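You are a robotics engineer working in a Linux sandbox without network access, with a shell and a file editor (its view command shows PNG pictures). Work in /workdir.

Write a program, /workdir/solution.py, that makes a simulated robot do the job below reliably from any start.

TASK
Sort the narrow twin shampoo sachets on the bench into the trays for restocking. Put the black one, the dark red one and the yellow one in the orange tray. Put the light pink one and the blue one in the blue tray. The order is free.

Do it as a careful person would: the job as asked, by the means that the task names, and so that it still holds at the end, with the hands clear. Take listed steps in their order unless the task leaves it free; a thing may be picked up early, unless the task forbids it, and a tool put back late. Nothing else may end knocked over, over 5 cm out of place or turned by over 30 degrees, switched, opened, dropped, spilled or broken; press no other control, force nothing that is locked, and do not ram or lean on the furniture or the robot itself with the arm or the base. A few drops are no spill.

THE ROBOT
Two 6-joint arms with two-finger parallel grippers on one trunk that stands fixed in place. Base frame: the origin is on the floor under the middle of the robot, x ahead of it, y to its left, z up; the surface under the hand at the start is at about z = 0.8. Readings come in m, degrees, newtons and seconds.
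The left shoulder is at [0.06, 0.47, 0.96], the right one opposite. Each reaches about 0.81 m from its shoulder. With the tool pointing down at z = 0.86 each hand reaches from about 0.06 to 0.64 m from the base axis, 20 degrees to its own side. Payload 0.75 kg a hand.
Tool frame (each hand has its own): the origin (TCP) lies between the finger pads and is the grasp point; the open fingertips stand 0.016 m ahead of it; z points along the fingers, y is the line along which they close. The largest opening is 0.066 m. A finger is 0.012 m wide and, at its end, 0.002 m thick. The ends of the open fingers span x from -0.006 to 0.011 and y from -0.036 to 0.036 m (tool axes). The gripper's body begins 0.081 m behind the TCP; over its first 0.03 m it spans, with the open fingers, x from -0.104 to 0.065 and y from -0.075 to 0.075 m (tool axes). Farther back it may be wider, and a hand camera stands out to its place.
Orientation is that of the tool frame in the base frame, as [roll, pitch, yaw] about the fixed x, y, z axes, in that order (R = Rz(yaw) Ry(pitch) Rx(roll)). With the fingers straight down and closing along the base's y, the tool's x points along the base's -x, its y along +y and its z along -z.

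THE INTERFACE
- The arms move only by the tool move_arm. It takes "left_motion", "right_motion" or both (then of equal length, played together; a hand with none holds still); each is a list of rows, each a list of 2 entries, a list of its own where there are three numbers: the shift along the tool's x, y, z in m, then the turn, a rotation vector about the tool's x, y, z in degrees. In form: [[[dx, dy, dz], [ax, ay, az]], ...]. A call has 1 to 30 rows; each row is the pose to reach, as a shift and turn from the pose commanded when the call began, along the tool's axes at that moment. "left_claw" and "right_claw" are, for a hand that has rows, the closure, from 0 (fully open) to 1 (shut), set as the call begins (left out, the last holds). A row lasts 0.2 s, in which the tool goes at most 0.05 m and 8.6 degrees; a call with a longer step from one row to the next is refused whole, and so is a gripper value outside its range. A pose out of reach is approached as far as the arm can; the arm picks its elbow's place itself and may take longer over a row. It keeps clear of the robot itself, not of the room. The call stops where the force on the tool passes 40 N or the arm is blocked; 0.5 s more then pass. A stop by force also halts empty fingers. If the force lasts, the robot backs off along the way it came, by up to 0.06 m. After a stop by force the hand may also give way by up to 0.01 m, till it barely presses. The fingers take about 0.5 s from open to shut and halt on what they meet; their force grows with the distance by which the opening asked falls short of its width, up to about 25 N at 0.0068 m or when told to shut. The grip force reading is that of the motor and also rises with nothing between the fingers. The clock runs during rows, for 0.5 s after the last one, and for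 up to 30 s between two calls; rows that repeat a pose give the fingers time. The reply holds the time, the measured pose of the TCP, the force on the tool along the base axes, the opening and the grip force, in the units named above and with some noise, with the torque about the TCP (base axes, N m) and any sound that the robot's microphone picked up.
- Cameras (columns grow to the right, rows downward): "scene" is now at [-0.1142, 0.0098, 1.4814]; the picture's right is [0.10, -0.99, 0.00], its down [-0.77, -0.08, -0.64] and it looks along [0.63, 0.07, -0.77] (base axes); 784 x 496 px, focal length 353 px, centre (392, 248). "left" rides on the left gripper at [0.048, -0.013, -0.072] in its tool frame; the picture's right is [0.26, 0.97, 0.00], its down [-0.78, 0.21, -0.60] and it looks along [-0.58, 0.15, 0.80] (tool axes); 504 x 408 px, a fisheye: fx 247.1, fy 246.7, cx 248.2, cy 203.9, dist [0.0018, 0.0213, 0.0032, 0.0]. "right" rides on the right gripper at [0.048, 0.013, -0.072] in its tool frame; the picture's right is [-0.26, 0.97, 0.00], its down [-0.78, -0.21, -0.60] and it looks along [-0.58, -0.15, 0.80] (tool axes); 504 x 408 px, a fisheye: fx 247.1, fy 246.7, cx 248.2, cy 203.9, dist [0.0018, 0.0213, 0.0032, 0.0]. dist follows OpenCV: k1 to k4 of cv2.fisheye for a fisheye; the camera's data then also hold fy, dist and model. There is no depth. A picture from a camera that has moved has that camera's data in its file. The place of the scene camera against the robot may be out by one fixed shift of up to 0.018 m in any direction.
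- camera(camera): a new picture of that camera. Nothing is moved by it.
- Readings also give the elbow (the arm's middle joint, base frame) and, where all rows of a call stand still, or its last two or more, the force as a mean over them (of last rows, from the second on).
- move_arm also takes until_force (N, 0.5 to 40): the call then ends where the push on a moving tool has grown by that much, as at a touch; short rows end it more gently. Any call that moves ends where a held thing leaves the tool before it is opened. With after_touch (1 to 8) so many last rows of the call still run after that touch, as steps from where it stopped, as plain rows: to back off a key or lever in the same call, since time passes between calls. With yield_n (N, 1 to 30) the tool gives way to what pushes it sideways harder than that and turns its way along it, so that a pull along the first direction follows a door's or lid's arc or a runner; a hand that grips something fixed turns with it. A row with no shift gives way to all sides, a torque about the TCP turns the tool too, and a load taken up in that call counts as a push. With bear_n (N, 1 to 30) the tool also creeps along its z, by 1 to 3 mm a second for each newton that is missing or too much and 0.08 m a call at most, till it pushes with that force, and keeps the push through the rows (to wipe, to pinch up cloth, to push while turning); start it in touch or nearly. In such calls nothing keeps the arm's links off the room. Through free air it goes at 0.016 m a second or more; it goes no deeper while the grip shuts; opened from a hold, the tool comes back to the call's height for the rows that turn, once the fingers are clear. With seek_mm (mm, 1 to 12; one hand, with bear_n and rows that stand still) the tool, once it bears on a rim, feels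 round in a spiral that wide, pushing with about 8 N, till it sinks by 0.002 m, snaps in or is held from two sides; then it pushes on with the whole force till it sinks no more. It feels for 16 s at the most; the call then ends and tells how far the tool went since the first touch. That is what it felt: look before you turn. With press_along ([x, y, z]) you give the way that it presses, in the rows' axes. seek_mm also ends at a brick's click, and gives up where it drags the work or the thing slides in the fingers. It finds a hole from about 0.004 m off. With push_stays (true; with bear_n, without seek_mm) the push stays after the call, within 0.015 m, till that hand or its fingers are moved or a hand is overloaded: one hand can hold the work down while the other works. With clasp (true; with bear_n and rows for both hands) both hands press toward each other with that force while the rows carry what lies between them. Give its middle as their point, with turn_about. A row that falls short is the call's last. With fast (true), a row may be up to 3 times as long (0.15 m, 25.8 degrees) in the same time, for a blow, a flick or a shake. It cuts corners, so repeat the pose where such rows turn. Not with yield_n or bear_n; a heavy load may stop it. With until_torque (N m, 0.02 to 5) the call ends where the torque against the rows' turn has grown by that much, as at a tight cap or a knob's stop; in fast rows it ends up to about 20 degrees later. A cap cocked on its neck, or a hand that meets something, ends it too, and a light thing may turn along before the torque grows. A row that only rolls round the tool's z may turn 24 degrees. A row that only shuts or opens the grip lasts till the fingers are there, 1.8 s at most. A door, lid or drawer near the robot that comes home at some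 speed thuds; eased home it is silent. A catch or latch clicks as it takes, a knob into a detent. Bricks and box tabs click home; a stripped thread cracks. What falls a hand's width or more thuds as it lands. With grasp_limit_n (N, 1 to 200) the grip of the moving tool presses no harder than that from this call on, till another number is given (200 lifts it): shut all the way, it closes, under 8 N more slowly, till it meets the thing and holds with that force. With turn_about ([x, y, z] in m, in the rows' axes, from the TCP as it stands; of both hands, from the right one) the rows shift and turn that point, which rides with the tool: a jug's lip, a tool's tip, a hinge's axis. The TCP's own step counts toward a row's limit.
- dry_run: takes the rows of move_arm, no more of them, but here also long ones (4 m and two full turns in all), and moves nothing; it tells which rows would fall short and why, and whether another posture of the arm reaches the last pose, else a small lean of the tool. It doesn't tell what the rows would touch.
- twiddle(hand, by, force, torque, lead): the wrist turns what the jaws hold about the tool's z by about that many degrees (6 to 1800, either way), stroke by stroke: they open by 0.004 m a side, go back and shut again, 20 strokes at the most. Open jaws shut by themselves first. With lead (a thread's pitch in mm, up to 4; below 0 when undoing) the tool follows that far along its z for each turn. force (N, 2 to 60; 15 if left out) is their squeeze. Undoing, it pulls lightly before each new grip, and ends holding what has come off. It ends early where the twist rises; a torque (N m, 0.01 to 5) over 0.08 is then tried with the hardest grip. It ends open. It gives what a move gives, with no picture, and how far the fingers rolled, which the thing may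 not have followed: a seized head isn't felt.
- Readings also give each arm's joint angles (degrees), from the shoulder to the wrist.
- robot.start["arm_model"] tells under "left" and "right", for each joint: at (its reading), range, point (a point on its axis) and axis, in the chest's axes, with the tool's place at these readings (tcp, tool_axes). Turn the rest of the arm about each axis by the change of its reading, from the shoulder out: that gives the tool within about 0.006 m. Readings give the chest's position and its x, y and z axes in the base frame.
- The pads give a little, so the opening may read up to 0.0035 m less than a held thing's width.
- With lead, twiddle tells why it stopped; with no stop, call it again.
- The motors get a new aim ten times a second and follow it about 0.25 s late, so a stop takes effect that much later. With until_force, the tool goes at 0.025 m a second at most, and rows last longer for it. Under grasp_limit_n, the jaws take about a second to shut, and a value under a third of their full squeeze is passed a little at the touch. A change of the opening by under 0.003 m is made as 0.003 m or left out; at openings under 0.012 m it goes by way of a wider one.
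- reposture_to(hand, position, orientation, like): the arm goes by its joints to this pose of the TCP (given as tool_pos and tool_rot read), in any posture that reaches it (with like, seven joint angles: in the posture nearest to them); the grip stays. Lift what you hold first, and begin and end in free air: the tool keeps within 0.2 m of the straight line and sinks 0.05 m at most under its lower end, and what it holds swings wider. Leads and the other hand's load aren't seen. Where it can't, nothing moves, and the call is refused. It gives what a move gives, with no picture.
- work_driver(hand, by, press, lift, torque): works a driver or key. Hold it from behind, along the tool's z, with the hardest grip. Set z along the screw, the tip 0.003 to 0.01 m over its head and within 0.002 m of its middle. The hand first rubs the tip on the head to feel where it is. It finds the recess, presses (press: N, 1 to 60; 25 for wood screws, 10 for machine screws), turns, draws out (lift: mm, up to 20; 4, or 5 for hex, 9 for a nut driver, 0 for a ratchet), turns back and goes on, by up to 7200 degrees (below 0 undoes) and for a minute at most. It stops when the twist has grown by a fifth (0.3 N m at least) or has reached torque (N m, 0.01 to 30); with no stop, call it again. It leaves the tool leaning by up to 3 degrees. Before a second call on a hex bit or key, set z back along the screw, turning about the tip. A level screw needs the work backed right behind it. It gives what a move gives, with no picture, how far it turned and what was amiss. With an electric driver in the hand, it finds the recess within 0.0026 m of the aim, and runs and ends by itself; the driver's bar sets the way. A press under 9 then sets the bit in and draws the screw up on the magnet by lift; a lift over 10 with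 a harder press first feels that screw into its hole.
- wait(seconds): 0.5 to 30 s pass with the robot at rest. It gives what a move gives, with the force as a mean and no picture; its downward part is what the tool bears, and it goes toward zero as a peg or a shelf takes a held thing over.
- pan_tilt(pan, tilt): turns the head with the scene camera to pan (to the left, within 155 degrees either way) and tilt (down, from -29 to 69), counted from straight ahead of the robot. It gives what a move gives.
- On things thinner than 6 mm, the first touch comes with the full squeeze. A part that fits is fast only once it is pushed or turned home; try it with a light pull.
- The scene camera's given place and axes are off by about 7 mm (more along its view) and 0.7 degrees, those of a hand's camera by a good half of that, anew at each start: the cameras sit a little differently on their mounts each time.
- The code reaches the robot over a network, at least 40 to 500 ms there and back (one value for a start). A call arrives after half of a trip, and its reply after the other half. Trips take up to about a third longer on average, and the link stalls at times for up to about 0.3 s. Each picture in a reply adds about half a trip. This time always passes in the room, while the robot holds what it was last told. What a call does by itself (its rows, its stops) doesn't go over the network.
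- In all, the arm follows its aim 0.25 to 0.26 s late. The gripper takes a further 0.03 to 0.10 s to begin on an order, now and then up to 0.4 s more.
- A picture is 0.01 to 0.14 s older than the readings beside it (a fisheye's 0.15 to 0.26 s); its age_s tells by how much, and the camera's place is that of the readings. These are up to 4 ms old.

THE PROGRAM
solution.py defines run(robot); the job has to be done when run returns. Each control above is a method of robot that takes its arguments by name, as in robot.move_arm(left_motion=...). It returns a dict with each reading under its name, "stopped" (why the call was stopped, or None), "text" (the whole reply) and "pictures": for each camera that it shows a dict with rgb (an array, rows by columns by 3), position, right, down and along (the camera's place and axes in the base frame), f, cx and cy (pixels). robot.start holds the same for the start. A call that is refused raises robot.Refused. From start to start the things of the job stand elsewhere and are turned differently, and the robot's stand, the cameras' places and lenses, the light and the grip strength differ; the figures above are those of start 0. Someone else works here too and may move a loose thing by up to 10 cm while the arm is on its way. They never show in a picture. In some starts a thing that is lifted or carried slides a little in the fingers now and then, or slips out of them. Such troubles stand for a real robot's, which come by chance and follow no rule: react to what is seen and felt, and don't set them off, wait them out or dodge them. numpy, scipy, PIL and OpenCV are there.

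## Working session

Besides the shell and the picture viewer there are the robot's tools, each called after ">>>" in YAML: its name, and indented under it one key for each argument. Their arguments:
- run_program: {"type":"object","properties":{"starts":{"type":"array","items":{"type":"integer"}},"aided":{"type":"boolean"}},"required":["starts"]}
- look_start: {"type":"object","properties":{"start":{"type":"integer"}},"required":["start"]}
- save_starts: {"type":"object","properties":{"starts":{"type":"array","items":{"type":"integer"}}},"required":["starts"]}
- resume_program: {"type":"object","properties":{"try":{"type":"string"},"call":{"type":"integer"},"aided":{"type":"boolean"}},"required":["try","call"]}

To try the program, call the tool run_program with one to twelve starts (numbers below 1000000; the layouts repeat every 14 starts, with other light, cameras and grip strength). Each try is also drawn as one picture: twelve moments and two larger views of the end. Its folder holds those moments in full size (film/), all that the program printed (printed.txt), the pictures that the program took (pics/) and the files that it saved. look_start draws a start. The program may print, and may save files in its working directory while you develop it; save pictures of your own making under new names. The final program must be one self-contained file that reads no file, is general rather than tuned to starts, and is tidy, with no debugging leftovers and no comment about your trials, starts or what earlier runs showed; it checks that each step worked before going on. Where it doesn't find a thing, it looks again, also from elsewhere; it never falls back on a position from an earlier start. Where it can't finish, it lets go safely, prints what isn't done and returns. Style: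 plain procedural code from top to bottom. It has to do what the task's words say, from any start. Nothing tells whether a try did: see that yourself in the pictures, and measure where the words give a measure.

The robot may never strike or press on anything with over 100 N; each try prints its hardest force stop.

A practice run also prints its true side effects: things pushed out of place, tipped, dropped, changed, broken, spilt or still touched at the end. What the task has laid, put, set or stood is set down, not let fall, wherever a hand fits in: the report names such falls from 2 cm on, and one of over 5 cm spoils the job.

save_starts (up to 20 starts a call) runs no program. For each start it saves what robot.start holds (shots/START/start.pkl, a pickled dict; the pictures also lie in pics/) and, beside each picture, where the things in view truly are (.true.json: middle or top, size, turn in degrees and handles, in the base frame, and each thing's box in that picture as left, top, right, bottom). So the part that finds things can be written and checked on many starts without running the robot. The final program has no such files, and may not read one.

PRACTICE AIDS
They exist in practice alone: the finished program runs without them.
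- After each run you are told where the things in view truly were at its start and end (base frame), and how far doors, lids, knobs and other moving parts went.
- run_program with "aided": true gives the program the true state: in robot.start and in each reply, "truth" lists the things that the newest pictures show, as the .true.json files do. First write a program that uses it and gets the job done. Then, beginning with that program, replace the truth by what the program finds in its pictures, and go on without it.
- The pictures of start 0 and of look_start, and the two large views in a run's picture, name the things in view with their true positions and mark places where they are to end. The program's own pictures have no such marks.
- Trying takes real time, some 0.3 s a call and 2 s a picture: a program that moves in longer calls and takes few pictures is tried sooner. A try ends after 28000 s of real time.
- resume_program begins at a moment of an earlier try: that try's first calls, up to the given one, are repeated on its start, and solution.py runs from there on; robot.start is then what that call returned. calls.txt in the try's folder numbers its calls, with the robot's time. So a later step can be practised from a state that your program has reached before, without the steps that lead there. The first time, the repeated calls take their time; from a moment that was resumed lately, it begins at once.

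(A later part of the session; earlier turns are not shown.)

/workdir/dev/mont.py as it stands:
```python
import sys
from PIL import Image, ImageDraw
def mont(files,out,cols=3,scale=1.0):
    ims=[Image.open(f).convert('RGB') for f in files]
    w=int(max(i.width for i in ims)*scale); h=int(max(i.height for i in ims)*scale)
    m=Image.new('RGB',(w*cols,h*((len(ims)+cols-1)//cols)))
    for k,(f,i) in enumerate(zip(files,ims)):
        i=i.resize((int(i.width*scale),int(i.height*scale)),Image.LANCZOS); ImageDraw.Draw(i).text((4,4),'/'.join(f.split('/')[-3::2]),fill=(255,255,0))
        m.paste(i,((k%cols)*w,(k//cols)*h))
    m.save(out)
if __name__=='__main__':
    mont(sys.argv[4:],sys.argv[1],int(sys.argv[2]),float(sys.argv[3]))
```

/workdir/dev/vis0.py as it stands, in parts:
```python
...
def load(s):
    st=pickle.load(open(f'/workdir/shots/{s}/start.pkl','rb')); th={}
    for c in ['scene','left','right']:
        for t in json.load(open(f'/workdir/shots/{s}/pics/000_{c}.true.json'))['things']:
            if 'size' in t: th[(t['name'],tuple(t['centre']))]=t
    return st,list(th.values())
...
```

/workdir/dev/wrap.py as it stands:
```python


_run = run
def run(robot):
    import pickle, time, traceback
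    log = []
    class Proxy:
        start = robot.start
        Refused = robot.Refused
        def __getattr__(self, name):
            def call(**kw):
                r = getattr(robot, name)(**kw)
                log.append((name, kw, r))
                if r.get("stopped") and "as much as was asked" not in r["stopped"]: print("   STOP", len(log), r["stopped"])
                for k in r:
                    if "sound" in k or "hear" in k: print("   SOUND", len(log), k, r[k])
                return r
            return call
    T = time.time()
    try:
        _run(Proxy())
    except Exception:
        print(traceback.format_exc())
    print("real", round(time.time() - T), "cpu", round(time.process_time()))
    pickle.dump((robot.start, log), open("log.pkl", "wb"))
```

```bash
cd /workdir; sed -n 296,412p dev/main.py
```

```text
            return
        pixels = np.argwhere(patches == np.bincount(around[around > 0]).argmax())[:, ::-1]
        pixels = pixels[np.linalg.norm(pixels - expected, axis=1) < 50]
        if not len(pixels):
            return
        outward = pixels @ (beyond - expected) / np.linalg.norm(beyond - expected)
        tips.append(tip)
        seen.append(pixels[outward > outward.max() - 1.5].mean(0))
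    fit = least_squares(lambda shift: (project(picture, position + (tips + shift) @ axes.T) - seen).ravel(),
                        np.zeros(3), x_scale=0.001)
    if np.abs(fit.fun).max() < 2 and np.abs(fit.x).max() < 0.014:
        state["mount"][hand].append(fit.x)


def hand_picture(state, hand):
    """A picture from the hand, with the camera's place corrected and the fingers masked."""
    picture = take_picture(state, hand)
    if opening(state, hand) > FULL_OPENING - 0.002:
        measure_mount(state, hand, picture)
    position, read_axes = read_pose(state, hand)
    axes = pose(state, hand)[1]
    mount = np.median(state["mount"][hand], axis=0) if state["mount"][hand] else 0
    picture["position"] = position + axes @ ((picture["position"] - position) @ read_axes - mount)
    picture["axes"] = axes @ read_axes.T @ picture["axes"]
    jaw = opening(state, hand) / 2
    for side in (-1, 1):
        outline = np.array([[x, side * (jaw + thick), z]
                            for z, low, high, width in zip(np.linspace(0.017, -0.05, 12), np.linspace(-0.006, -0.031, 12),
                                                           np.linspace(0.009, 0.033, 12), np.linspace(0.003, 0.031, 12))
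                            for x in (low, high) for thick in (0, width)])
        pixels = np.int32(project(picture, position + outline @ axes.T))
        cv2.fillConvexPoly(picture["open"], cv2.convexHull(pixels), 0)
    rows, columns = np.indices(picture["open"].shape)
    picture["open"][np.hypot(columns - picture["cx"], rows - picture["cy"]) > picture["f"] * 1.05] = 0
    picture["open"] = cv2.erode(picture["open"], np.ones((7, 7), np.uint8))
    return picture


def colour_masks(tones, blur):
    """Sorts pixels by colour. Pink and dark red are told apart by their surroundings, blur pixels wide."""
    red, yellow, light = np.moveaxis(tones, -1, 0)
    reddish = (red - yellow > 0.33) & (red > -0.12) & (yellow < -0.2) & (yellow > -0.62 - 0.3 * red)
    pinkish = cv2.GaussianBlur(np.float32(reddish * (light - red + 0.3)), (0, 0), blur) > 0
    deep_blue = (red < -0.48) & (yellow < 0.52 * red - 0.31)
    blue = (red < -0.35) & (yellow < -0.28) & (light > -0.9) & ~deep_blue
    grey = (red + yellow < -0.33) & (red > -0.42) & (red < 0) & (yellow < -0.15) & ~(reddish | blue)
    black = (grey & (light < -0.3)) | ((light < -0.85) & (red < 0.05) & ~deep_blue & ~blue)
    return {"yellow": (yellow > 0.33) & (red > -0.33) & (red < 0.17) & (light > -0.7),
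            "light pink": reddish & pinkish, "dark red": reddish & ~pinkish, "blue": blue, "black": black,
            "orange tray": (red > 0.24) & (yellow > -0.08), "blue tray": deep_blue, "pale": grey & ~black,
            "wood": ((np.abs(red) < 0.17) & (np.abs(yellow) < 0.25) & (red + yellow > -0.27) & (light > -0.85)
                     & (np.abs(red - 0.6 * yellow) < 0.16))}


def top_view(picture, middle, half, step, height):
    """The picture laid on a level grid at that height: a mask for each colour, and the grid's points."""
    xs, ys = (np.arange(m - h, m + h, step) for m, h in zip(middle[:2], np.broadcast_to(half, 2)))
    points = np.dstack(np.meshgrid(xs, ys, indexing="ij"))
    pixels = np.float32(project(picture, np.dstack([points, np.full(points.shape[:2], height)])))
    seen = cv2.remap(picture["open"], pixels, None, cv2.INTER_NEAREST) > 0
    masks = colour_masks(cv2.remap(picture["tones"], pixels, None, cv2.INTER_LINEAR), 0.015 / step)
    view = {name: mask & seen for name, mask in masks.items()}
    view.update(seen=seen, points=points, step=step, eye=picture["position"])
    return view


def grown(view, mask, width):
    """The mask widened by the width, or narrowed where that is below zero."""
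    size = 2 * max(1, round(abs(width) / view["step"])) + 1
    disc = cv2.getStructuringElement(cv2.MORPH_ELLIPSE, (size, size))
    return (cv2.dilate if width > 0 else cv2.erode)(np.uint8(mask), disc) > 0


def border_on_wood(view, mask):
    """The points at which the mask borders on bare wood."""
    wood = grown(view, grown(view, view["wood"], -0.002), 0.009)
    return view["points"][mask & ~grown(view, mask, -view["step"]) & wood]


def best_box(view, value, half, handicap=0.0):
    """The spot of the rectangle with the highest values inside it and the lowest round it, and its score."""
    reach = np.linalg.norm(half) + 0.012
    line = np.arange(-round(reach / view["step"]), round(reach / view["step"]) + 1) * view["step"]
    grid = np.dstack(np.meshgrid(line, line, indexing="ij"))
    best, best_score = None, -np.inf
    for angle in range(0, 180, 6):
        distance = box_distance(grid, np.array([0, 0, angle]), half)
        inside, round_it = distance < 0, (distance > 0.002) & (distance < 0.012)
        kernel = np.float32(inside / inside.sum() - 0.7 * round_it / round_it.sum())
        scores = cv2.filter2D(np.float32(value), -1, kernel, borderType=cv2.BORDER_CONSTANT) - handicap
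        cell = np.unravel_index(scores.argmax(), scores.shape)
        if scores[cell] > best_score:
            best, best_score = np.append(view["points"][cell], angle), scores[cell]
    return best, best_score


def share(mask, region):
    return (mask & region).sum() / max(1, region.sum())


# ---------------------------------------------------------------- finding the things

def tray_distance(view, points, tray):
    """Signed distance of points of a view at the rim's height from the outline that the tray has in it."""
    normals = turn(np.arange(0, 360, 5))[:, 0].T
    scale = (view["eye"][2] - RIM_Z) / (view["eye"][2] - BENCH_Z)
    rim, floor = (np.abs(normals) @ (half - TRAY_CORNER) + TRAY_CORNER for half in (TRAY_RIM, TRAY_FLOOR))
    normals = normals @ turn(tray[2]).T
    foot = scale * floor + (1 - scale) * normals @ (view["eye"][:2] - tray[:2])
    return ((points - tray[:2]) @ normals.T - np.maximum(rim, foot)).max(-1)


def find_tray(view, name, expected=None):
    """The spot of the tray in a view at the rim's height, or None."""
    handicap = 0 if expected is None else 0.3 * np.linalg.norm(view["points"] - expected[:2], axis=-1)
    rough, _ = best_box(view, 1.0 * view[name] - 0.5 * view["wood"], TRAY_RIM, handicap)
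    border = border_on_wood(view, view[name])
```

```bash
cd /workdir; sed -n 412,450p dev/main.py; cd dev; cat main.py wrap.py > ../solution.py
```

```text
    border = border_on_wood(view, view[name])
    fits = []
    for start in [rough, rough + [0, 0, 90]] + ([] if expected is None else [expected]):
        near = border[np.abs(tray_distance(view, border, start)) < 0.05]
        if len(near) * view["step"] < 0.1:
            continue
        tray = start
        for scale in (0.01, 0.003):
            tray = least_squares(lambda t: np.append(tray_distance(view, near, t), 0.2 * (t[:2] - start[:2])), tray,
                                 loss="cauchy", f_scale=scale, x_scale=[0.001, 0.001, 1]).x
        distance = tray_distance(view, view["points"][::2, ::2], tray)
        own, wood = view[name][::2, ::2], view["wood"][::2, ::2]
        inside, outside = distance < -0.006, (distance > 0.008) & (distance < 0.04)
        wrong = (wood & inside).sum() + (own & outside).sum()
        right = (own & inside).sum()
        if right * (2 * view["step"]) ** 2 > 0.003 and wrong < 0.1 * right:
            fits.append((np.minimum(np.abs(tray_distance(view, border, tray)), 0.008).sum(), tray))
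    return min(fits, key=lambda fit: fit[0])[1] if fits else None


def find_sachet(view, colour, allowed, expected=None):
    """The spot of the sachet in a view at its height, or None. Only the allowed part of the view is searched."""
    own = view[colour] & allowed
    body = own | (view["pale"] & grown(view, own, 0.02))
    handicap = 0 if expected is None else np.linalg.norm(view["points"] - expected[:2], axis=-1)
    spot, score = best_box(view, 0.3 * own + 0.7 * body - 0.5 * view["wood"], SACHET, handicap)
    distance = box_distance(view["points"], spot, SACHET)
    round_it = (distance > 0.005) & (distance < 0.02) & view["seen"]
    ground = view["wood"] | view["orange tray"] | view["blue tray"]
    if score < 0.45 or share(own, distance < 0) < 0.15 or share(ground, round_it) < 0.4:
        return None
    border = border_on_wood(view, grown(view, grown(view, body, 0.003), -0.003))
    border = border[np.abs(box_distance(border, spot, SACHET)) < 0.012]
    fit = least_squares(lambda q: np.concatenate([box_distance(border, q[:3], q[3:]), 2 * (q[3:] - SACHET),
                                                  0.3 * (q[:2] - spot[:2])]),
                        np.append(spot, SACHET), loss="soft_l1", f_scale=0.002, x_scale=[0.001, 0.001, 1, 0.001, 0.001])
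    return fit.x[:3]
```

>>> run_program:
  starts: [0]
  aided: true

```text
start 0: the program ran to its end; ended at 622 s after 511 calls; force stops 0; side effects: none; picture: runs/005_start0/film.png
truly, at the start (base frame, m): shampoo twin sachet middle [0.281, -0.04, 0.808], turned 95.0 degrees; softener tray middle [0.579, -0.046, 0.83], turned 3.0 degrees; shampoo twin sachet middle [0.325, 0.374, 0.809], turned 107.0 degrees; orange powder tray middle [0.605, 0.175, 0.83], turned 97.0 degrees; shampoo twin sachet middle [0.263, -0.227, 0.808], turned 80.0 degrees; shampoo twin sachet middle [0.346, 0.211, 0.809], turned 93.0 degrees; shampoo twin sachet middle [0.546, 0.472, 0.808], turned -23.0 degrees
truly, at the end (base frame, m): shampoo twin sachet middle [0.281, -0.04, 0.808], turned 95.0 degrees; softener tray middle [0.579, -0.046, 0.83], turned 3.0 degrees; shampoo twin sachet middle [0.326, 0.375, 0.804]; orange powder tray middle [0.605, 0.175, 0.83], turned 97.0 degrees; shampoo twin sachet middle [0.263, -0.227, 0.808], turned 80.0 degrees; shampoo twin sachet middle [0.346, 0.211, 0.809], turned 93.0 degrees; shampoo twin sachet middle [0.546, 0.472, 0.808], turned -23.0 degrees; kitchen scale tare button middle [0.514, -0.34, 0.819], slid to -0.0 (shut 0.0, open 0.002)
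truly, parts that move: kitchen scale tare button slides from 0 (shut) to 2 (open) mm: -0 at the start, -0 to -0 on the way, -0 at the end
 -0.0008, tilt [0.9 6.4]
  grip 0.0 0.1
  dark red: at the touch z 0.8399, off 0.0016 0.0004, tilt [0.9 6.4]
  dark red: at the touch z 0.8390, off 0.0008 0.0007, tilt [0.9 6.4]
survey {'orange tray': [0.618, 0.167, 100.285], 'yellow': [0.549, 0.464, 67.301], 'dark red': [0.324, 0.367, 17.622], 'black': [0.168, -0.581, 89.839], 'blue': [0.28, -0.05, 5.126], 'light pink': [0.263, -0.239, 169.456]}
dark red (np.float64(9.099384358743448), 'left', None) 407.4
  dark red: at the touch z 0.8259, off 0.0022 -0.0018, tilt [1.  6.5]
  grip 0.0 0.0
  dark red: at the touch z 0.8418, off -0.0004 0.0002, tilt [1.  6.5]
  dark red: at the touch z 0.8426, off 0.0012 -0.0002, tilt [1.  6.5]
survey {'orange tray': [0.618, 0.167, 100.119], 'yellow': [0.549, 0.464, 67.013], 'dark red': [0.324, 0.367, 17.626], 'black': [0.168, -0.581, 89.972], 'blue': [0.28, -0.05, 5.087], 'light pink': [0.263, -0.239, 169.528]}
dark red (np.float64(9.028600797667988), 'left', None) 457.0
  dark red: at the touch z 0.8275, off 0.0034 -0.0011, tilt [1.  6.2]
  grip 0.0 17.8
  dark red: at the touch z 0.8341, off 0.0012 -0.0009, tilt [1.  6.2]
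  dark red: at the touch z 0.8343, off 0.0000 0.0008, tilt [1.  6.2]
survey {'orange tray': [0.618, 0.167, 100.204], 'yellow': [0.549, 0.464, 67.276], 'dark red': [0.324, 0.367, 17.482], 'black': [0.166, -0.581, 90.031], 'blue': [0.28, -0.05, 5.195], 'light pink': [0.263, -0.239, 169.331]}
dark red (np.float64(9.08263665701141), 'left', None) 503.8
  dark red: at the touch z 0.8270, off -0.0012 -0.0003, tilt [0.9 6.5]
  grip 0.0 0.0
  dark red: at the touch z 0.8362, off 0.0008 -0.0000, tilt [0.9 6.5]
  dark red: at the touch z 0.8272, off 0.0033 -0.0019, tilt [0.9 6.5]
  grip 0.0007 0.1
  tray [ 0.6089  0.1799 94.5073]
  release 4.2 [0.6089 0.1799 0.8391] [-0.0057  0.0033  0.0223] (np.float64(-85.49266230185782), array([ 8.90184321, -4.70737477]))
  tray after [ 0.60390321  0.18943193 97.74925526]
survey {'orange tray': [0.618, 0.167, 100.321], 'yellow': [0.549, 0.464, 66.883], 'dark red': [0.324, 0.367, 17.516], 'black': [0.167, -0.581, 90.04], 'blue': [0.28, -0.05, 5.176], 'light pink': [0.263, -0.239, 169.6]}
dark red (np.float64(9.021914483202771), 'left', None) 578.7
  dark red: at the touch z 0.8264, off -0.0005 -0.0001, tilt [1.7 5.8]
  grip 0.0 0.1
  dark red: at the touch z 0.8413, off 0.0015 0.0003, tilt [1.7 5.8]
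  dark red: at the touch z 0.8282, off 0.0016 -0.0001, tilt [1.7 5.8]
placed ['dark red', 'dark red', 'dark red']
real 863 cpu 59
```

```bash
cd /workdir/runs/005_start0; ls; ls pics | head -30; cat printed.txt | head -70; head -70 calls.txt | cut -c1-220
```

```text
calls.txt
film
film.png
log.pkl
pics
printed.txt
solution.py
000_left.json
000_left.png
000_right.json
000_right.png
000_scene.json
000_scene.png
001_left.json
001_left.png
002_right.json
002_right.png
007_scene.json
007_scene.png
011_left.json
011_left.png
013_left.json
013_left.png
015_left.json
015_left.png
023_left.json
023_left.png
031_left.json
031_left.png
039_left.json
039_left.png
041_left.json
041_left.png
047_left.json
047_left.png
051_scene.json
051_scene.png
survey {'orange tray': [0.618, 0.167, 100.215], 'yellow': [0.549, 0.463, 66.82], 'dark red': [0.321, 0.367, 17.874], 'black': [0.168, -0.581, 89.671], 'blue': [0.28, -0.05, 5.125], 'light pink': [0.263, -0.239, 169.489]}
dark red (np.float64(9.660382619463778), 'left', None) 7.7
  dark red: at the touch z 0.8263, off 0.0019 -0.0017, tilt [-1.8  4.3]
  grip 0.0008 0.1
  tray [ 0.5987  0.1801 96.3788]
  release 4.1 [0.5978 0.188  0.827 ] [0.0013 0.0011 0.0042] (np.float64(-83.62117588686306), array([ 5.14426292, -2.69865807]))
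  tray after [ 0.59663913  0.18674761 97.11523973]
survey {'orange tray': [0.618, 0.167, 100.187], 'yellow': [0.549, 0.464, 67.195], 'dark red': [0.324, 0.367, 17.732], 'black': [0.166, -0.581, 90.031], 'blue': [0.28, -0.05, 5.156], 'light pink': [0.263, -0.239, 169.559]}
dark red (np.float64(8.119936849193389), 'left', None) 56.4
  dark red: at the touch z 0.8274, off 0.0006 -0.0018, tilt [1.  6.8]
  grip 0.0 0.0
  dark red: at the touch z 0.8425, off 0.0015 0.0006, tilt [1.  6.8]
  dark red: at the touch z 0.8275, off 0.0008 -0.0004, tilt [1.  6.8]
  grip 0.0008 0.1
  tray [ 0.6112  0.1789 94.3659]
  release 5.8 [0.6186 0.1875 0.8348] [-0.0061  0.0033  0.031 ] (np.float64(-85.63411739015483), array([10.08937495, -5.10568995]))
  tray after [ 0.60451871  0.18905726 98.08049375]
survey {'orange tray': [0.618, 0.167, 100.146], 'yellow': [0.549, 0.464, 67.459], 'dark red': [0.324, 0.367, 17.538], 'black': [0.167, -0.582, 89.896], 'blue': [0.28, -0.05, 5.092], 'light pink': [0.263, -0.239, 169.652]}
dark red (np.float64(8.628881659324458), 'left', None) 129.4
  dark red: at the touch z 0.8323, off -0.0011 -0.0013, tilt [1.6 7. ]
  dark red: at the touch z 0.8406, off 0.0014 0.0009, tilt [1.6 7. ]
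  dark red: at the touch z 0.8405, off 0.0017 0.0000, tilt [1.6 7. ]
survey {'orange tray': [0.618, 0.167, 100.375], 'yellow': [0.549, 0.463, 66.938], 'dark red': [0.324, 0.367, 17.514], 'black': [0.167, -0.581, 89.974], 'blue': [0.28, -0.05, 5.195], 'light pink': [0.263, -0.239, 169.677]}
dark red (np.float64(9.102168087303948), 'left', None) 169.7
  dark red: at the touch z 0.8324, off -0.0021 0.0002, tilt [1.1 6.3]
  dark red: at the touch z 0.8404, off 0.0013 0.0015, tilt [1.1 6.3]
  dark red: at the touch z 0.8282, off 0.0022 -0.0020, tilt [1.1 6.3]
survey {'orange tray': [0.618, 0.167, 100.229], 'yellow': [0.549, 0.464, 67.108], 'dark red': [0.324, 0.367, 17.466], 'black': [0.167, -0.581, 89.995], 'blue': [0.28, -0.05, 5.187], 'light pink': [0.263, -0.239, 169.582]}
dark red (np.float64(9.162020831207096), 'left', None) 215.0
  dark red: at the touch z 0.8314, off -0.0009 -0.0012, tilt [1.3 6.7]
  dark red: at the touch z 0.8418, off 0.0055 -0.0027, tilt [1.3 6.7]
  dark red: at the touch z 0.8307, off 0.0007 -0.0009, tilt [1.3 6.7]
survey {'orange tray': [0.619, 0.167, 99.273], 'yellow': [0.549, 0.463, 66.966], 'dark red': [0.324, 0.367, 17.642], 'black': [0.167, -0.581, 89.996], 'blue': [0.28, -0.05, 5.142], 'light pink': [0.263, -0.239, 169.434]}
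dark red (np.float64(9.255141329087927), 'left', None) 259.6
  dark red: at the touch z 0.8257, off -0.0008 -0.0009, tilt [1.5 6.7]
  grip 0.0001 0.1
  dark red: at the touch z 0.8428, off 0.0006 0.0002, tilt [1.5 6.7]
  dark red: at the touch z 0.8349, off 0.0007 0.0004, tilt [1.5 6.7]
survey {'orange tray': [0.618, 0.167, 99.881], 'yellow': [0.549, 0.464, 66.941], 'dark red': [0.324, 0.367, 17.617], 'black': [0.166, -0.581, 90.004], 'blue': [0.28, -0.05, 5.196], 'light pink': [0.263, -0.239, 169.728]}
dark red (np.float64(9.19850177621396), 'left', None) 309.2
  dark red: at the touch z 0.8260, off -0.0010 -0.0012, tilt [1.5 6.9]
  grip 0.0 0.1
  dark red: at the touch z 0.8418, off 0.0010 0.0006, tilt [1.5 6.9]
  dark red: at the touch z 0.8396, off 0.0023 -0.0008, tilt [1.5 6.9]
survey {'orange tray': [0.618, 0.167, 100.122], 'yellow': [0.549, 0.464, 67.109], 'dark red': [0.324, 0.367, 17.768], 'black': [0.167, -0.581, 90.008], 'blue': [0.28, -0.05, 5.121], 'light pink': [0.263, -0.239, 169.306]}
dark red (np.float64(9.196501733200922), 'left', None) 358.7
  dark red: at the touch z 0.8273, off 0.0015 -0.0008, tilt [0.9 6.4]
  grip 0.0 0.1
  dark red: at the touch z 0.8399, off 0.0016 0.0004, tilt [0.9 6.4]
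  dark red: at the touch z 0.8390, off 0.0008 0.0007, tilt [0.9 6.4]
survey {'orange tray': [0.618, 0.167, 100.285], 'yellow': [0.549, 0.464, 67.301], 'dark red': [0.324, 0.367, 17.622], 'black': [0.168, -0.581, 89.839], 'blue': [0.28, -0.05, 5.126], 'light pink': [0.263, -0.239, 169.456]}
dark red (np.float64(9.099384358743448), 'left', None) 407.4
  dark red: at the touch z 0.8259, off 0.0022 -0.0018, tilt [1.  6.5]
  grip 0.0 0.0
  dark red: at the touch z 0.8418, off -0.0004 0.0002, tilt [1.  6.5]
  dark red: at the touch z 0.8426, off 0.0012 -0.0002, tilt [1.  6.5]
survey {'orange tray': [0.618, 0.167, 100.119], 'yellow': [0.549, 0.464, 67.013], 'dark red': [0.324, 0.367, 17.626], 'black': [0.168, -0.581, 89.972], 'blue': [0.28, -0.05, 5.087], 'light pink': [0.263, -0.239, 169.528]}
dark red (np.float64(9.028600797667988), 'left', None) 457.0
  dark red: at the touch z 0.8275, off 0.0034 -0.0011, tilt [1.  6.2]
  grip 0.0 17.8
  dark red: at the touch z 0.8341, off 0.0012 -0.0009, tilt [1.  6.2]
  dark red: at the touch z 0.8343, off 0.0000 0.0008, tilt [1.  6.2]
survey {'orange tray': [0.618, 0.167, 100.204], 'yellow': [0.549, 0.464, 67.276], 'dark red': [0.324, 0.367, 17.482], 'black': [0.166, -0.581, 90.031], 'blue': [0.28, -0.05, 5.195], 'light pink': [0.263, -0.239, 169.331]}
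dark red (np.float64(9.08263665701141), 'left', None) 503.8
  dark red: at the touch z 0.8270, off -0.0012 -0.0003, tilt [0.9 6.5]
  grip 0.0 0.0
  dark red: at the touch z 0.8362, off 0.0008 -0.0000, tilt [0.9 6.5]
  dark red: at the touch z 0.8272, off 0.0033 -0.0019, tilt [0.9 6.5]
  grip 0.0007 0.1
  tray [ 0.6089  0.1799 94.5073]
1 0.1 s camera
2 0.2 s camera
3 2.5 s move_arm
4 6.5 s move_arm
5 7.7 s pan_tilt
6 7.8 s camera
7 12.5 s move_arm
8 13.5 s move_arm
9 13.6 s camera
10 15.3 s move_arm
11 15.4 s camera
12 16.8 s move_arm
13 16.8 s camera
14 18.2 s move_arm
15 19.2 s move_arm
16 20.5 s move_arm
17 21.8 s move_arm
18 22.9 s move_arm
19 24.1 s move_arm
20 24.2 s camera
21 29.5 s move_arm
22 31.3 s move_arm
23 34.7 s move_arm
24 35.9 s move_arm
25 36.0 s camera
26 37.4 s move_arm
27 38.4 s move_arm
28 39.6 s move_arm
29 41.2 s move_arm
30 42.4 s move_arm
31 43.8 s move_arm
32 43.9 s camera
33 45.4 s move_arm
34 45.5 s camera
35 47.1 s move_arm
36 48.1 s move_arm
37 49.5 s move_arm
38 50.8 s move_arm
39 50.9 s camera
40 55.3 s move_arm
41 56.4 s pan_tilt
42 56.5 s camera
43 61.4 s move_arm
44 62.4 s move_arm
45 62.4 s camera
46 64.2 s move_arm
47 64.3 s camera
48 65.7 s move_arm
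49 65.8 s camera
50 67.2 s move_arm
51 68.7 s move_arm
52 68.8 s camera
53 74.3 s move_arm
54 75.9 s move_arm
55 77.1 s move_arm
56 78.1 s move_arm
57 78.2 s camera
58 79.6 s move_arm
59 80.7 s move_arm
60 81.9 s move_arm
61 83.1 s move_arm
62 84.3 s move_arm
63 84.4 s camera
64 85.7 s move_arm
65 86.7 s move_arm
66 87.7 s move_arm
67 87.8 s camera
68 89.1 s move_arm
69 90.5 s move_arm
70 91.8 s move_arm
```

View /workdir/runs/005_start0/film.png

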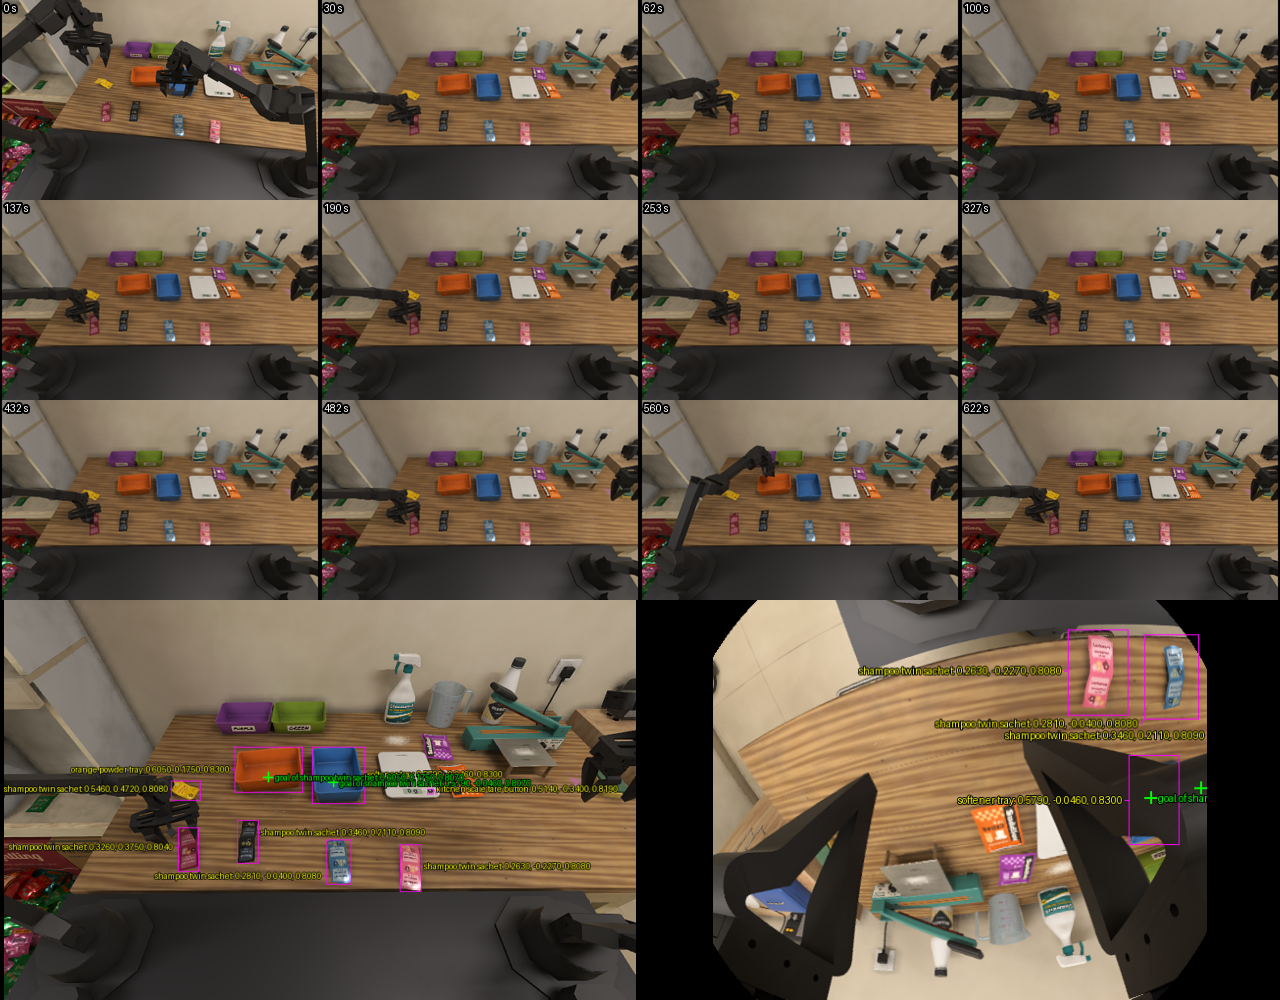

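```bash
cd /workdir/dev; cat > show.py <<'E'
import sys,pickle,numpy as np
np.set_printoptions(precision=4,suppress=True,linewidth=220)
st,L=pickle.load(open(f'/workdir/runs/{sys.argv[1]}/log.pkl','rb'))
a,b=int(sys.argv[2]),int(sys.argv[3])
for i,(n,kw,r) in enumerate(L[a-1:b],a):
    if n=='camera': print(i,'camera',kw['camera']); continue
    hs=[h for h in('left','right') if h+'_motion' in kw or kw.get('hand')==h]
    o={k:(round(v,3) if isinstance(v,float) else v) for k,v in kw.items() if 'motion' not in k}
    s=f"{i} {r['time_s']:.1f} {n[:4]} {o}"
    for h in hs:
        rows=kw.get(h+'_motion',[[[0]*3]*2])
        s+=f" {h[0]} n{len(rows)} d{(np.array(rows[-1][0])*1000).round(0)} -> {np.array(r[h+'_tool_pos'])} F{np.array(r[h+'_wrist_force'])} op {r[h+'_opening']} g {r[h+'_finger_force']}"
    print(s,(r['stopped'] or '')[:50])
E
python3 show.py 005_start0 7 34; python3 show.py 005_start0 48 92; python3 - <<'E'
import pickle
st,L=pickle.load(open('/workdir/runs/005_start0/log.pkl','rb'))
print(L[17][2]['text']); print(L[20][2]['text'])
E
```

```text
7 12.5 move {} l n10 d[ -86. -107.  204.] -> [0.3074 0.3627 0.931 ] F[1.6 0.5 6.2] op 0.0659 g 0.0 
8 13.5 move {} l n2 d[ 1. -0. -5.] -> [0.304  0.3635 0.9314] F[-11.    4.4  -4.9] op 0.0659 g 0.1 
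9 camera left
10 15.3 move {} l n4 d[ 9.  0. 75.] -> [0.2984 0.3595 0.8605] F[ 2.4 -0.3  6.3] op 0.0659 g 0.1 
11 camera left
12 16.8 move {} l n2 d[-1. 12. 14.] -> [0.2946 0.3697 0.8455] F[ 2.5 -2.1  7.2] op 0.0659 g 0.0 
13 camera left
14 18.2 move {} l n2 d[-18.  -0.  -0.] -> [0.3062 0.3771 0.8424] F[-12.2   2.   -0.3] op 0.0659 g 0.0 
15 19.2 move {} l n2 d[-4. -3.  0.] -> [0.3112 0.3763 0.8421] F[-10.3   2.9   2.6] op 0.0659 g 0.0 
16 20.5 move {'until_force': 5} l n3 d[-1.  2. 41.] -> [0.3119 0.376  0.8341] F[-0.6 -0.3 -6.6] op 0.0659 g 0.0 stopped in row 1 (left hand): the force on the too
17 21.8 move {'until_force': 5} l n3 d[-1.  2. 33.] -> [0.3136 0.3754 0.8307] F[ 4.  -1.5 -5.8] op 0.0659 g 0.0 stopped in row 1 (left hand): the force on the too
18 22.9 move {'until_force': 5} l n2 d[ 1.  3. 30.] -> [0.314  0.3753 0.8289] F[ 3.7 -0.5 -3.7] op 0.0659 g 0.1 stopped in row 1 (left hand): the force on the too
19 24.1 move {'until_force': 5} l n2 d[ 1.  3. 28.] -> [0.3121 0.3756 0.8263] F[ 0.5 -0.8 -6.5] op 0.0659 g 0.1 stopped in row 1 (left hand): the force on the too
20 camera left
21 29.5 move {'left_claw': 1.0, 'grasp_limit_n': 8} l n3 d[0 0 0] -> [0.3125 0.376  0.8266] F[ 5.6 -2.2 -2.5] op 0.0008 g 0.1 
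22 31.3 move {} l n6 d[   5.   -9. -123.] -> [0.3091 0.3771 0.9457] F[  0.4   0.3 -10.6] op 0.0008 g 0.1 
23 34.7 move {} l n14 d[-166. -298.   -5.] -> [0.5774 0.1636 0.9729] F[-10.9   8.   -1. ] op 0.0008 g 0.2 
24 35.9 move {} l n3 d[-1.  5. 10.] -> [0.5742 0.1621 0.9583] F[-13.9   8.8  -5.7] op 0.0008 g 0.0 
25 camera left
26 37.4 move {} l n3 d[-28. -24.  37.] -> [0.5981 0.1841 0.929 ] F[ 6.7 -3.9  6. ] op 0.0008 g 0.1 
27 38.4 move {} l n2 d[-6.  1.  8.] -> [0.5968 0.188  0.9181] F[ 7.5 -3.9  6.5] op 0.0008 g 0.0 
28 39.6 move {} l n3 d[-10.   7.  55.] -> [0.5964 0.1885 0.859 ] F[-30.2  13.8  -0.5] op 0.0008 g 0.0 
29 41.2 move {'until_force': 5} l n3 d[-4.  1. 32.] -> [0.5967 0.1888 0.8456] F[-10.2   4.8  -2.7] op 0.0008 g 0.0 stopped in row 2 (left hand): the force on the too
30 42.4 move {'until_force': 5} l n2 d[-1. -0. 19.] -> [0.5971 0.1886 0.8437] F[18.7 -9.9  1.7] op 0.0008 g 0.1 stopped in row 1 (left hand): the force on the too
31 43.8 move {'until_force': 5} l n2 d[-2.  0. 17.] -> [0.5991 0.1891 0.8312] F[15.5 -7.   2.7] op 0.0008 g 0.1 
32 camera left
33 45.4 move {'left_claw': 0.091, 'grasp_limit_n': 8} l n3 d[0 0 0] -> [0.5973 0.1896 0.8261] F[19.8 -9.5  0.1] op 0.0601 g 0.0 
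34 camera left
48 65.7 move {} l n2 d[-5.  4. 14.] -> [0.3008 0.3725 0.843 ] F[-12.9   2.3   0.1] op 0.0659 g 0.0 
49 camera left
50 67.2 move {} l n2 d[-22.  -3.  -2.] -> [0.3217 0.3779 0.8422] F[-11.5   2.    1.7] op 0.0659 g 0.0 
51 68.7 move {'until_force': 5} l n3 d[-5.  2. 41.] -> [0.3226 0.3774 0.8274] F[ 1.6 -0.4 -8.6] op 0.0659 g 0.1 stopped in row 2 (left hand): the force on the too
52 camera left
53 74.3 move {'left_claw': 1.0, 'grasp_limit_n': 8} l n3 d[0 0 0] -> [0.3233 0.3781 0.8285] F[ 4.8 -2.2 -6.1] op 0.0 g 0.0 
54 75.9 move {'left_claw': 0.0, 'grasp_limit_n': 8} l n3 d[0 0 0] -> [0.3234 0.3781 0.8286] F[ 4.  -1.7 -6.8] op 0.0659 g 0.2 
55 77.1 move {} l n3 d[  3.  -2. -32.] -> [0.3198 0.3785 0.8581] F[ -1.    1.6 -10.2] op 0.0659 g 0.1 
56 78.1 move {} l n2 d[11. -3. 14.] -> [0.3148 0.3707 0.8492] F[14.2 -2.9 -4.2] op 0.0659 g 0.1 
57 camera left
58 79.6 move {} l n2 d[-10.   3.  -1.] -> [0.3201 0.376  0.8517] F[-9.8  1.5 -2.1] op 0.0659 g 0.0 
59 80.7 move {'until_force': 5} l n3 d[-7.  4. 50.] -> [0.3206 0.3761 0.849 ] F[-1.4 -0.2 -4.6] op 0.0659 g 0.1 stopped in row 1 (left hand): the force on the too
60 81.9 move {'until_force': 5} l n3 d[-7.  4. 47.] -> [0.3212 0.376  0.8471] F[ 0.3 -0.7 -3.9] op 0.0659 g 0.1 stopped in row 1 (left hand): the force on the too
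61 83.1 move {'until_force': 5} l n3 d[-6.  4. 46.] -> [0.3218 0.3756 0.8447] F[ 1.  -1.5 -3.3] op 0.0659 g 0.1 stopped in row 1 (left hand): the force on the too
62 84.3 move {'until_force': 5} l n3 d[-5.  4. 43.] -> [0.3229 0.3756 0.8425] F[ 0.7 -1.4 -5.1] op 0.0659 g 0.1 stopped in row 1 (left hand): the force on the too
63 camera left
64 85.7 move {} l n2 d[  1.  -2. -18.] -> [0.319  0.3766 0.8563] F[ -1.2   0.6 -11.1] op 0.0659 g 0.1 
65 86.7 move {} l n2 d[ 9. -1. 11.] -> [0.3167 0.372  0.8521] F[ 9.4 -2.2 -0.2] op 0.0659 g 0.1 
66 87.7 move {} l n2 d[6. 2. 6.] -> [0.3103 0.3712 0.8473] F[8.  0.  0.5] op 0.0659 g 0.1 
67 camera left
68 89.1 move {} l n2 d[-14.   1.  -1.] -> [0.3194 0.376  0.8479] F[-12.    2.4  -0.6] op 0.0659 g 0.0 
69 90.5 move {'until_force': 5} l n3 d[-8.  3. 46.] -> [0.3199 0.3765 0.8364] F[ 1.7  0.2 -6.3] op 0.0659 g 0.0 stopped in row 1 (left hand): the force on the too
70 91.8 move {'until_force': 5} l n3 d[-7.  2. 35.] -> [0.3209 0.3763 0.8329] F[ 2.  -1.6 -6.6] op 0.0659 g 0.1 stopped in row 1 (left hand): the force on the too
71 93.1 move {'until_force': 5} l n3 d[-6.  2. 31.] -> [0.3224 0.376  0.829 ] F[ 4.4 -2.  -6.1] op 0.0659 g 0.3 stopped in row 1 (left hand): the force on the too
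72 94.4 move {'until_force': 5} l n2 d[-4.  3. 28.] -> [0.3233 0.376  0.8275] F[ 0.9 -1.4 -3.3] op 0.0659 g 0.0 stopped in row 1 (left hand): the force on the too
73 camera left
74 99.9 move {'left_claw': 1.0, 'grasp_limit_n': 8} l n3 d[0 0 0] -> [0.3229 0.3765 0.8275] F[ 5.2 -2.1 -2.1] op 0.0008 g 0.1 
75 101.7 move {} l n6 d[  11.  -10. -122.] -> [0.3191 0.3774 0.944 ] F[ 0.6  1.2 -9.8] op 0.0008 g 0.0 
76 105.2 move {} l n14 d[-158. -285.  -21.] -> [0.5703 0.1703 0.9777] F[-25.5  14.2  -7.2] op 0.0008 g 0.1 
77 106.3 move {} l n3 d[-0.  2. 10.] -> [0.5721 0.1675 0.9707] F[ 5.2 -1.8  5.1] op 0.0008 g 0.1 
78 camera left
79 108.2 move {} l n4 d[-23. -42.  51.] -> [0.6129 0.1869 0.9227] F[-6.   2.2  2. ] op 0.0008 g 0.2 
80 109.2 move {} l n2 d[-2. -2. -0.] -> [0.6142 0.1889 0.9192] F[-21.5   9.2  -3.2] op 0.0008 g 0.0 
81 110.2 move {} l n2 d[ 0. -1.  0.] -> [0.6159 0.1889 0.9182] F[-31.8  13.6  -5.6] op 0.0008 g 0.1 
82 111.1 move {} l n2 d[ 0.  0. -0.] -> [0.6168 0.1884 0.9171] F[12.8 -6.5  5.8] op 0.0008 g 0.0 
83 112.3 move {} l n3 d[-14.  12.  44.] -> [0.6119 0.1915 0.8775] F[ 5.9 -2.4  5.5] op 0.0008 g 0.0 
84 113.5 move {'until_force': 5} l n3 d[-5.  1. 43.] -> [0.6111 0.1919 0.8655] F[13.5 -5.5 -0.7] op 0.0008 g 0.0 stopped in row 1 (left hand): the force on the too
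85 114.7 move {'until_force': 5} l n3 d[-2. -2. 31.] -> [0.611  0.1922 0.8657] F[-14.8   8.2  -2.5] op 0.0008 g 0.0 stopped in row 1 (left hand): the force on the too
86 115.5 move {'until_force': 5} l n3 d[-2. -2. 31.] -> [0.6112 0.192  0.8667] F[-23.9  11.4  -3.6] op 0.0008 g 0.1 stopped in row 1 (left hand): the force on the too
87 116.7 move {'until_force': 5} l n3 d[-2. -2. 32.] -> [0.6125 0.1908 0.8658] F[11.9 -5.1  1. ] op 0.0008 g 0.0 stopped in row 1 (left hand): the force on the too
88 camera left
89 118.5 move {'left_claw': 0.091, 'grasp_limit_n': 8} l n3 d[0 0 0] -> [0.6114 0.1918 0.8639] F[19.  -8.5  1.4] op 0.0601 g 0.1 
90 camera left
91 119.8 move {} l n3 d[ 14.  -9. -54.] -> [0.6128 0.1907 0.9027] F[10.2 -5.  -5.4] op 0.0601 g 0.0 
92 120.8 move {} l n2 d[  6.  -4. -16.] -> [0.6163 0.1894 0.924 ] F[ 35.6 -15.9   4. ] op 0.0601 g 0.1 
time_s: 22.9
left_tool_pos: [0.314, 0.3753, 0.8289]
left_tool_rot: [-175.6, -1.8, -158.5]
left_wrist_force: [3.7, -0.5, -3.7]
left_ft_torque: [-0.13, -0.3, 0.02]
left_opening: 0.0659
left_finger_force: 0.1
left_joint angles: [17.1, 2.5, 0.0, 137.3, 7.3, 39.2, 33.0]
left_elbow: [0.129, 0.4489, 1.257]
right_tool_pos: [0.2205, -0.4731, 1.1267]
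right_tool_rot: [178.7, -0.5, 179.7]
right_wrist_force: [0.9, 0.1, 1.0]
right_ft_torque: [-0.03, 0.03, -0.03]
right_opening: 0.0659
right_finger_force: 0.1
right_joint angles: [-2.6, -35.3, 0.0, 108.4, 1.3, 107.4, -2.0]
right_elbow: [-0.0651, -0.4639, 1.2389]
left joints allow a turn about the tool's z of: [210.0, -140.0]
chest position: [0.0001, 0.0001, 0.96]
chest axes: [[1.0, 0.0, 0.0], [0.0, 1.0, 0.0], [0.0, 0.0, 1.0]]
head pan, tilt: [-0.1, 48.1]
stopped in row 1 (left hand): the force on the tool changed by as much as was asked; the commanded pose now lies on the row's line, as far along as the tool got
time_s: 29.5
left_tool_pos: [0.3125, 0.376, 0.8266]
left_tool_rot: [-175.8, -2.1, -158.7]
left_wrist_force: [5.6, -2.2, -2.5]
left_mean force: [3.47, -2.02, -3.51]
left_ft_torque: [0.11, 0.29, -0.11]
left_opening: 0.0008
left_finger_force: 0.1
left_joint angles: [17.0, 2.8, 0.0, 137.6, 7.4, 38.8, 32.6]
left_elbow: [0.131, 0.448, 1.257]
right_tool_pos: [0.2205, -0.4731, 1.1266]
right_tool_rot: [178.7, -0.5, 179.7]
right_wrist_force: [1.5, 0.4, 1.1]
right_mean force: [0.75, 0.08, 0.63]
right_ft_torque: [0.0, 0.01, -0.03]
right_opening: 0.0659
right_finger_force: 0.1
right_joint angles: [-2.7, -35.3, 0.0, 108.4, 1.3, 107.4, -2.0]
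right_elbow: [-0.0651, -0.4639, 1.2389]
left joints allow a turn about the tool's z of: [200.0, -140.0]
chest position: [0.0001, 0.0001, 0.96]
chest axes: [[1.0, 0.0, 0.0], [0.0, 1.0, 0.0], [0.0, 0.0, 1.0]]
head pan, tilt: [-0.1, 48.1]
```

```bash
cd /workdir; cat dev/e2.py; cat dev/lib1.py; python3 dev/mont.py my/a.png 3 0.8 runs/005_start0/pics/{011,013,015,023,031,039}_left.png
```

```text
def run(robot):
    st=S(); st.r=robot.start; st.log=[robot.start]; T=time.time()
    go(robot,st,'left',[0.22,0.47,1.13],frame(180))
    go(robot,st,'right',[0.22,-0.47,1.13],frame(180))
    cam(robot,st,'scene','clear')
    tests=[('right',(0.263,-0.227),170,0,0.030),('right',(0.281,-0.04),185,0,0.015),('left',(0.346,0.211),183,0,0.0),('left',(0.325,0.374),197,-22,0.006),('left',(0.546,0.472),247,0,0.040)]
    last=None
    for hand,c,yaw,pitch,op in tests:
        if last and last!=hand: go(robot,st,last,[0.22,SH[last][1],1.13],frame(180))
        last=hand
        c=np.array(c); R=frame(yaw,pitch*np.array([np.cos(np.radians(yaw)),np.sin(np.radians(yaw))]))
        print('=====',hand,c,op,time.time()-T)
        for rep in range(2):
            if rep==0:
                settle(robot,st,hand,[*c,0.95],R); cam(robot,st,hand,'high')
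            settle(robot,st,hand,[*c,0.86],R); cam(robot,st,hand,'low')
            go(robot,st,hand,[*c,0.80],R,until_force=4)
            cam(robot,st,hand,'touch',c)
            claw(robot,st,hand,op)
            go(robot,st,hand,[*c,0.92],R)
            go(robot,st,hand,[c[0]+0.04,c[1]+0.1,0.92],frame(yaw-30)); go(robot,st,hand,[*c,0.92],R)
            r=cam(robot,st,hand,'held',c)
            go(robot,st,hand,[*c,0.83],R)
            go(robot,st,hand,[*c,0.80],R,until_force=4)
            claw(robot,st,hand,0.066)
            go(robot,st,hand,[*c,0.93],R)
            r=cam(robot,st,hand,'released',c)
            ts=[t for t in r['truth'] if t['name'].startswith('shampoo') and np.hypot(*(np.array(t['centre'][:2])-c))<0.07]
            if ts: c=np.array(ts[0]['centre'][:2])
    pickle.dump(st.log,open('log.pkl','wb'))
import numpy as np, cv2, pickle, time
from scipy.spatial.transform import Rotation as Rot
np.set_printoptions(precision=4, suppress=True, linewidth=200)
class S: pass
def pose_of(r, hand):
    return np.array(r[hand+'_tool_pos']), Rot.from_euler('xyz', r[hand+'_tool_rot'], degrees=True).as_matrix()
def frame(yaw, lean=(0,0)):
    a=np.radians(yaw); x=np.array([np.cos(a),np.sin(a),0]); z=np.array([0,0,-1.])
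    return Rot.from_rotvec([lean[1],-lean[0],0],degrees=True).as_matrix()@np.column_stack([x,np.cross(z,x),z])
def unframe(R):
    z=R[:,2]; h=np.hypot(z[0],z[1]); lean=z[:2]/max(h,1e-9)*np.degrees(np.arctan2(h,-z[2]))
    x=Rot.from_rotvec([-lean[1],lean[0],0],degrees=True).apply(R[:,0])
    return np.degrees(np.arctan2(x[1],x[0])),lean
def wrap(a): return (a+180)%360-180
SH={'left':np.array([0.06,0.47,0.96]),'right':np.array([0.06,-0.47,0.96])}
def heading(hand,p,R):
    w=p-0.2*R[:,2]-SH[hand]; return np.degrees(np.arctan2(w[1],w[0]))
def path(hand,p0,R0,p1,R1,step=0.035,turn=7.0):
    y0,l0=unframe(R0); y1,l1=unframe(R1); h0=heading(hand,p0,R0); h1=heading(hand,p1,R1)
    dy=wrap(y1-h1-180)-wrap(y0-h0-180)+wrap(h1-h0)
    n=int(max(1,np.ceil(np.linalg.norm(p1-p0)/step),np.ceil(np.hypot(dy,np.linalg.norm(l1-l0))/turn)))
    return [(p0+(p1-p0)*t,frame(y0+dy*t,l0+(l1-l0)*t)) for t in np.arange(1,n+1)/n]
def go(robot,st,hand,p,R,hold=0,step=0.035,quiet=False,**kw):
    p=np.array(p,float); p0,R0=pose_of(st.r,hand)
    way=path(hand,p0,R0,p,R,step); way+=[way[-1]]*hold
    for i in range(0,len(way),30):
        rows=[[list(R0.T@(q-p0)),list(Rot.from_matrix(R0.T@Q).as_rotvec(degrees=True))] for q,Q in way[i:i+30]]
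        st.r=robot.move_arm(**{hand+'_motion':rows},**kw); st.log.append(st.r)
        p0,R0=way[min(i+29,len(way)-1)]
    p1,R1=pose_of(st.r,hand)
    if not quiet: print('go',hand,p,'err',((p1-p)*1000).round(1),'rot',Rot.from_matrix(R1@R.T).as_rotvec(degrees=True).round(1),'F',st.r[hand+'_wrist_force'],'open',st.r[hand+'_opening'],st.r[hand+'_finger_force'],'stop',(st.r['stopped'] or '')[:20],'t',st.r['time_s'])
    return p1-p
def settle(robot,st,hand,p,R,tol=0.002,n=4):
    for i in range(n):
        if np.abs(go(robot,st,hand,p,R,quiet=True)).max()<tol: break
    print('settled',hand,i+1,((pose_of(st.r,hand)[0]-p)*1000).round(1))
def claw(robot,st,hand,opening,n=4,**kw):
    st.r=robot.move_arm(**{hand+'_motion':[[[0,0,0],[0,0,0]]]*n,hand+'_claw':float(np.clip(1-opening/0.066,0,1))},**kw); st.log.append(st.r)
    print('claw',opening,st.r[hand+'_opening'],st.r[hand+'_finger_force'],st.r[hand+'_tool_pos'],st.r['time_s'])
def cam(robot,st,c,tag='',near=None):
    r=robot.camera(camera=c); r['tag']=tag; r['state']={k:v for k,v in st.r.items() if k not in('pictures','truth','text')}; st.log.append(r)
    if near is not None:
        ts=[t for t in r['truth'] if t['name'].startswith('shampoo') and np.hypot(*(np.array(t['centre'][:2])-near[:2]))<0.07]
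        print('   pic',tag,[{k:v for k,v in t.items() if k in('centre','corners','top_z')} for t in ts])
    return r
```

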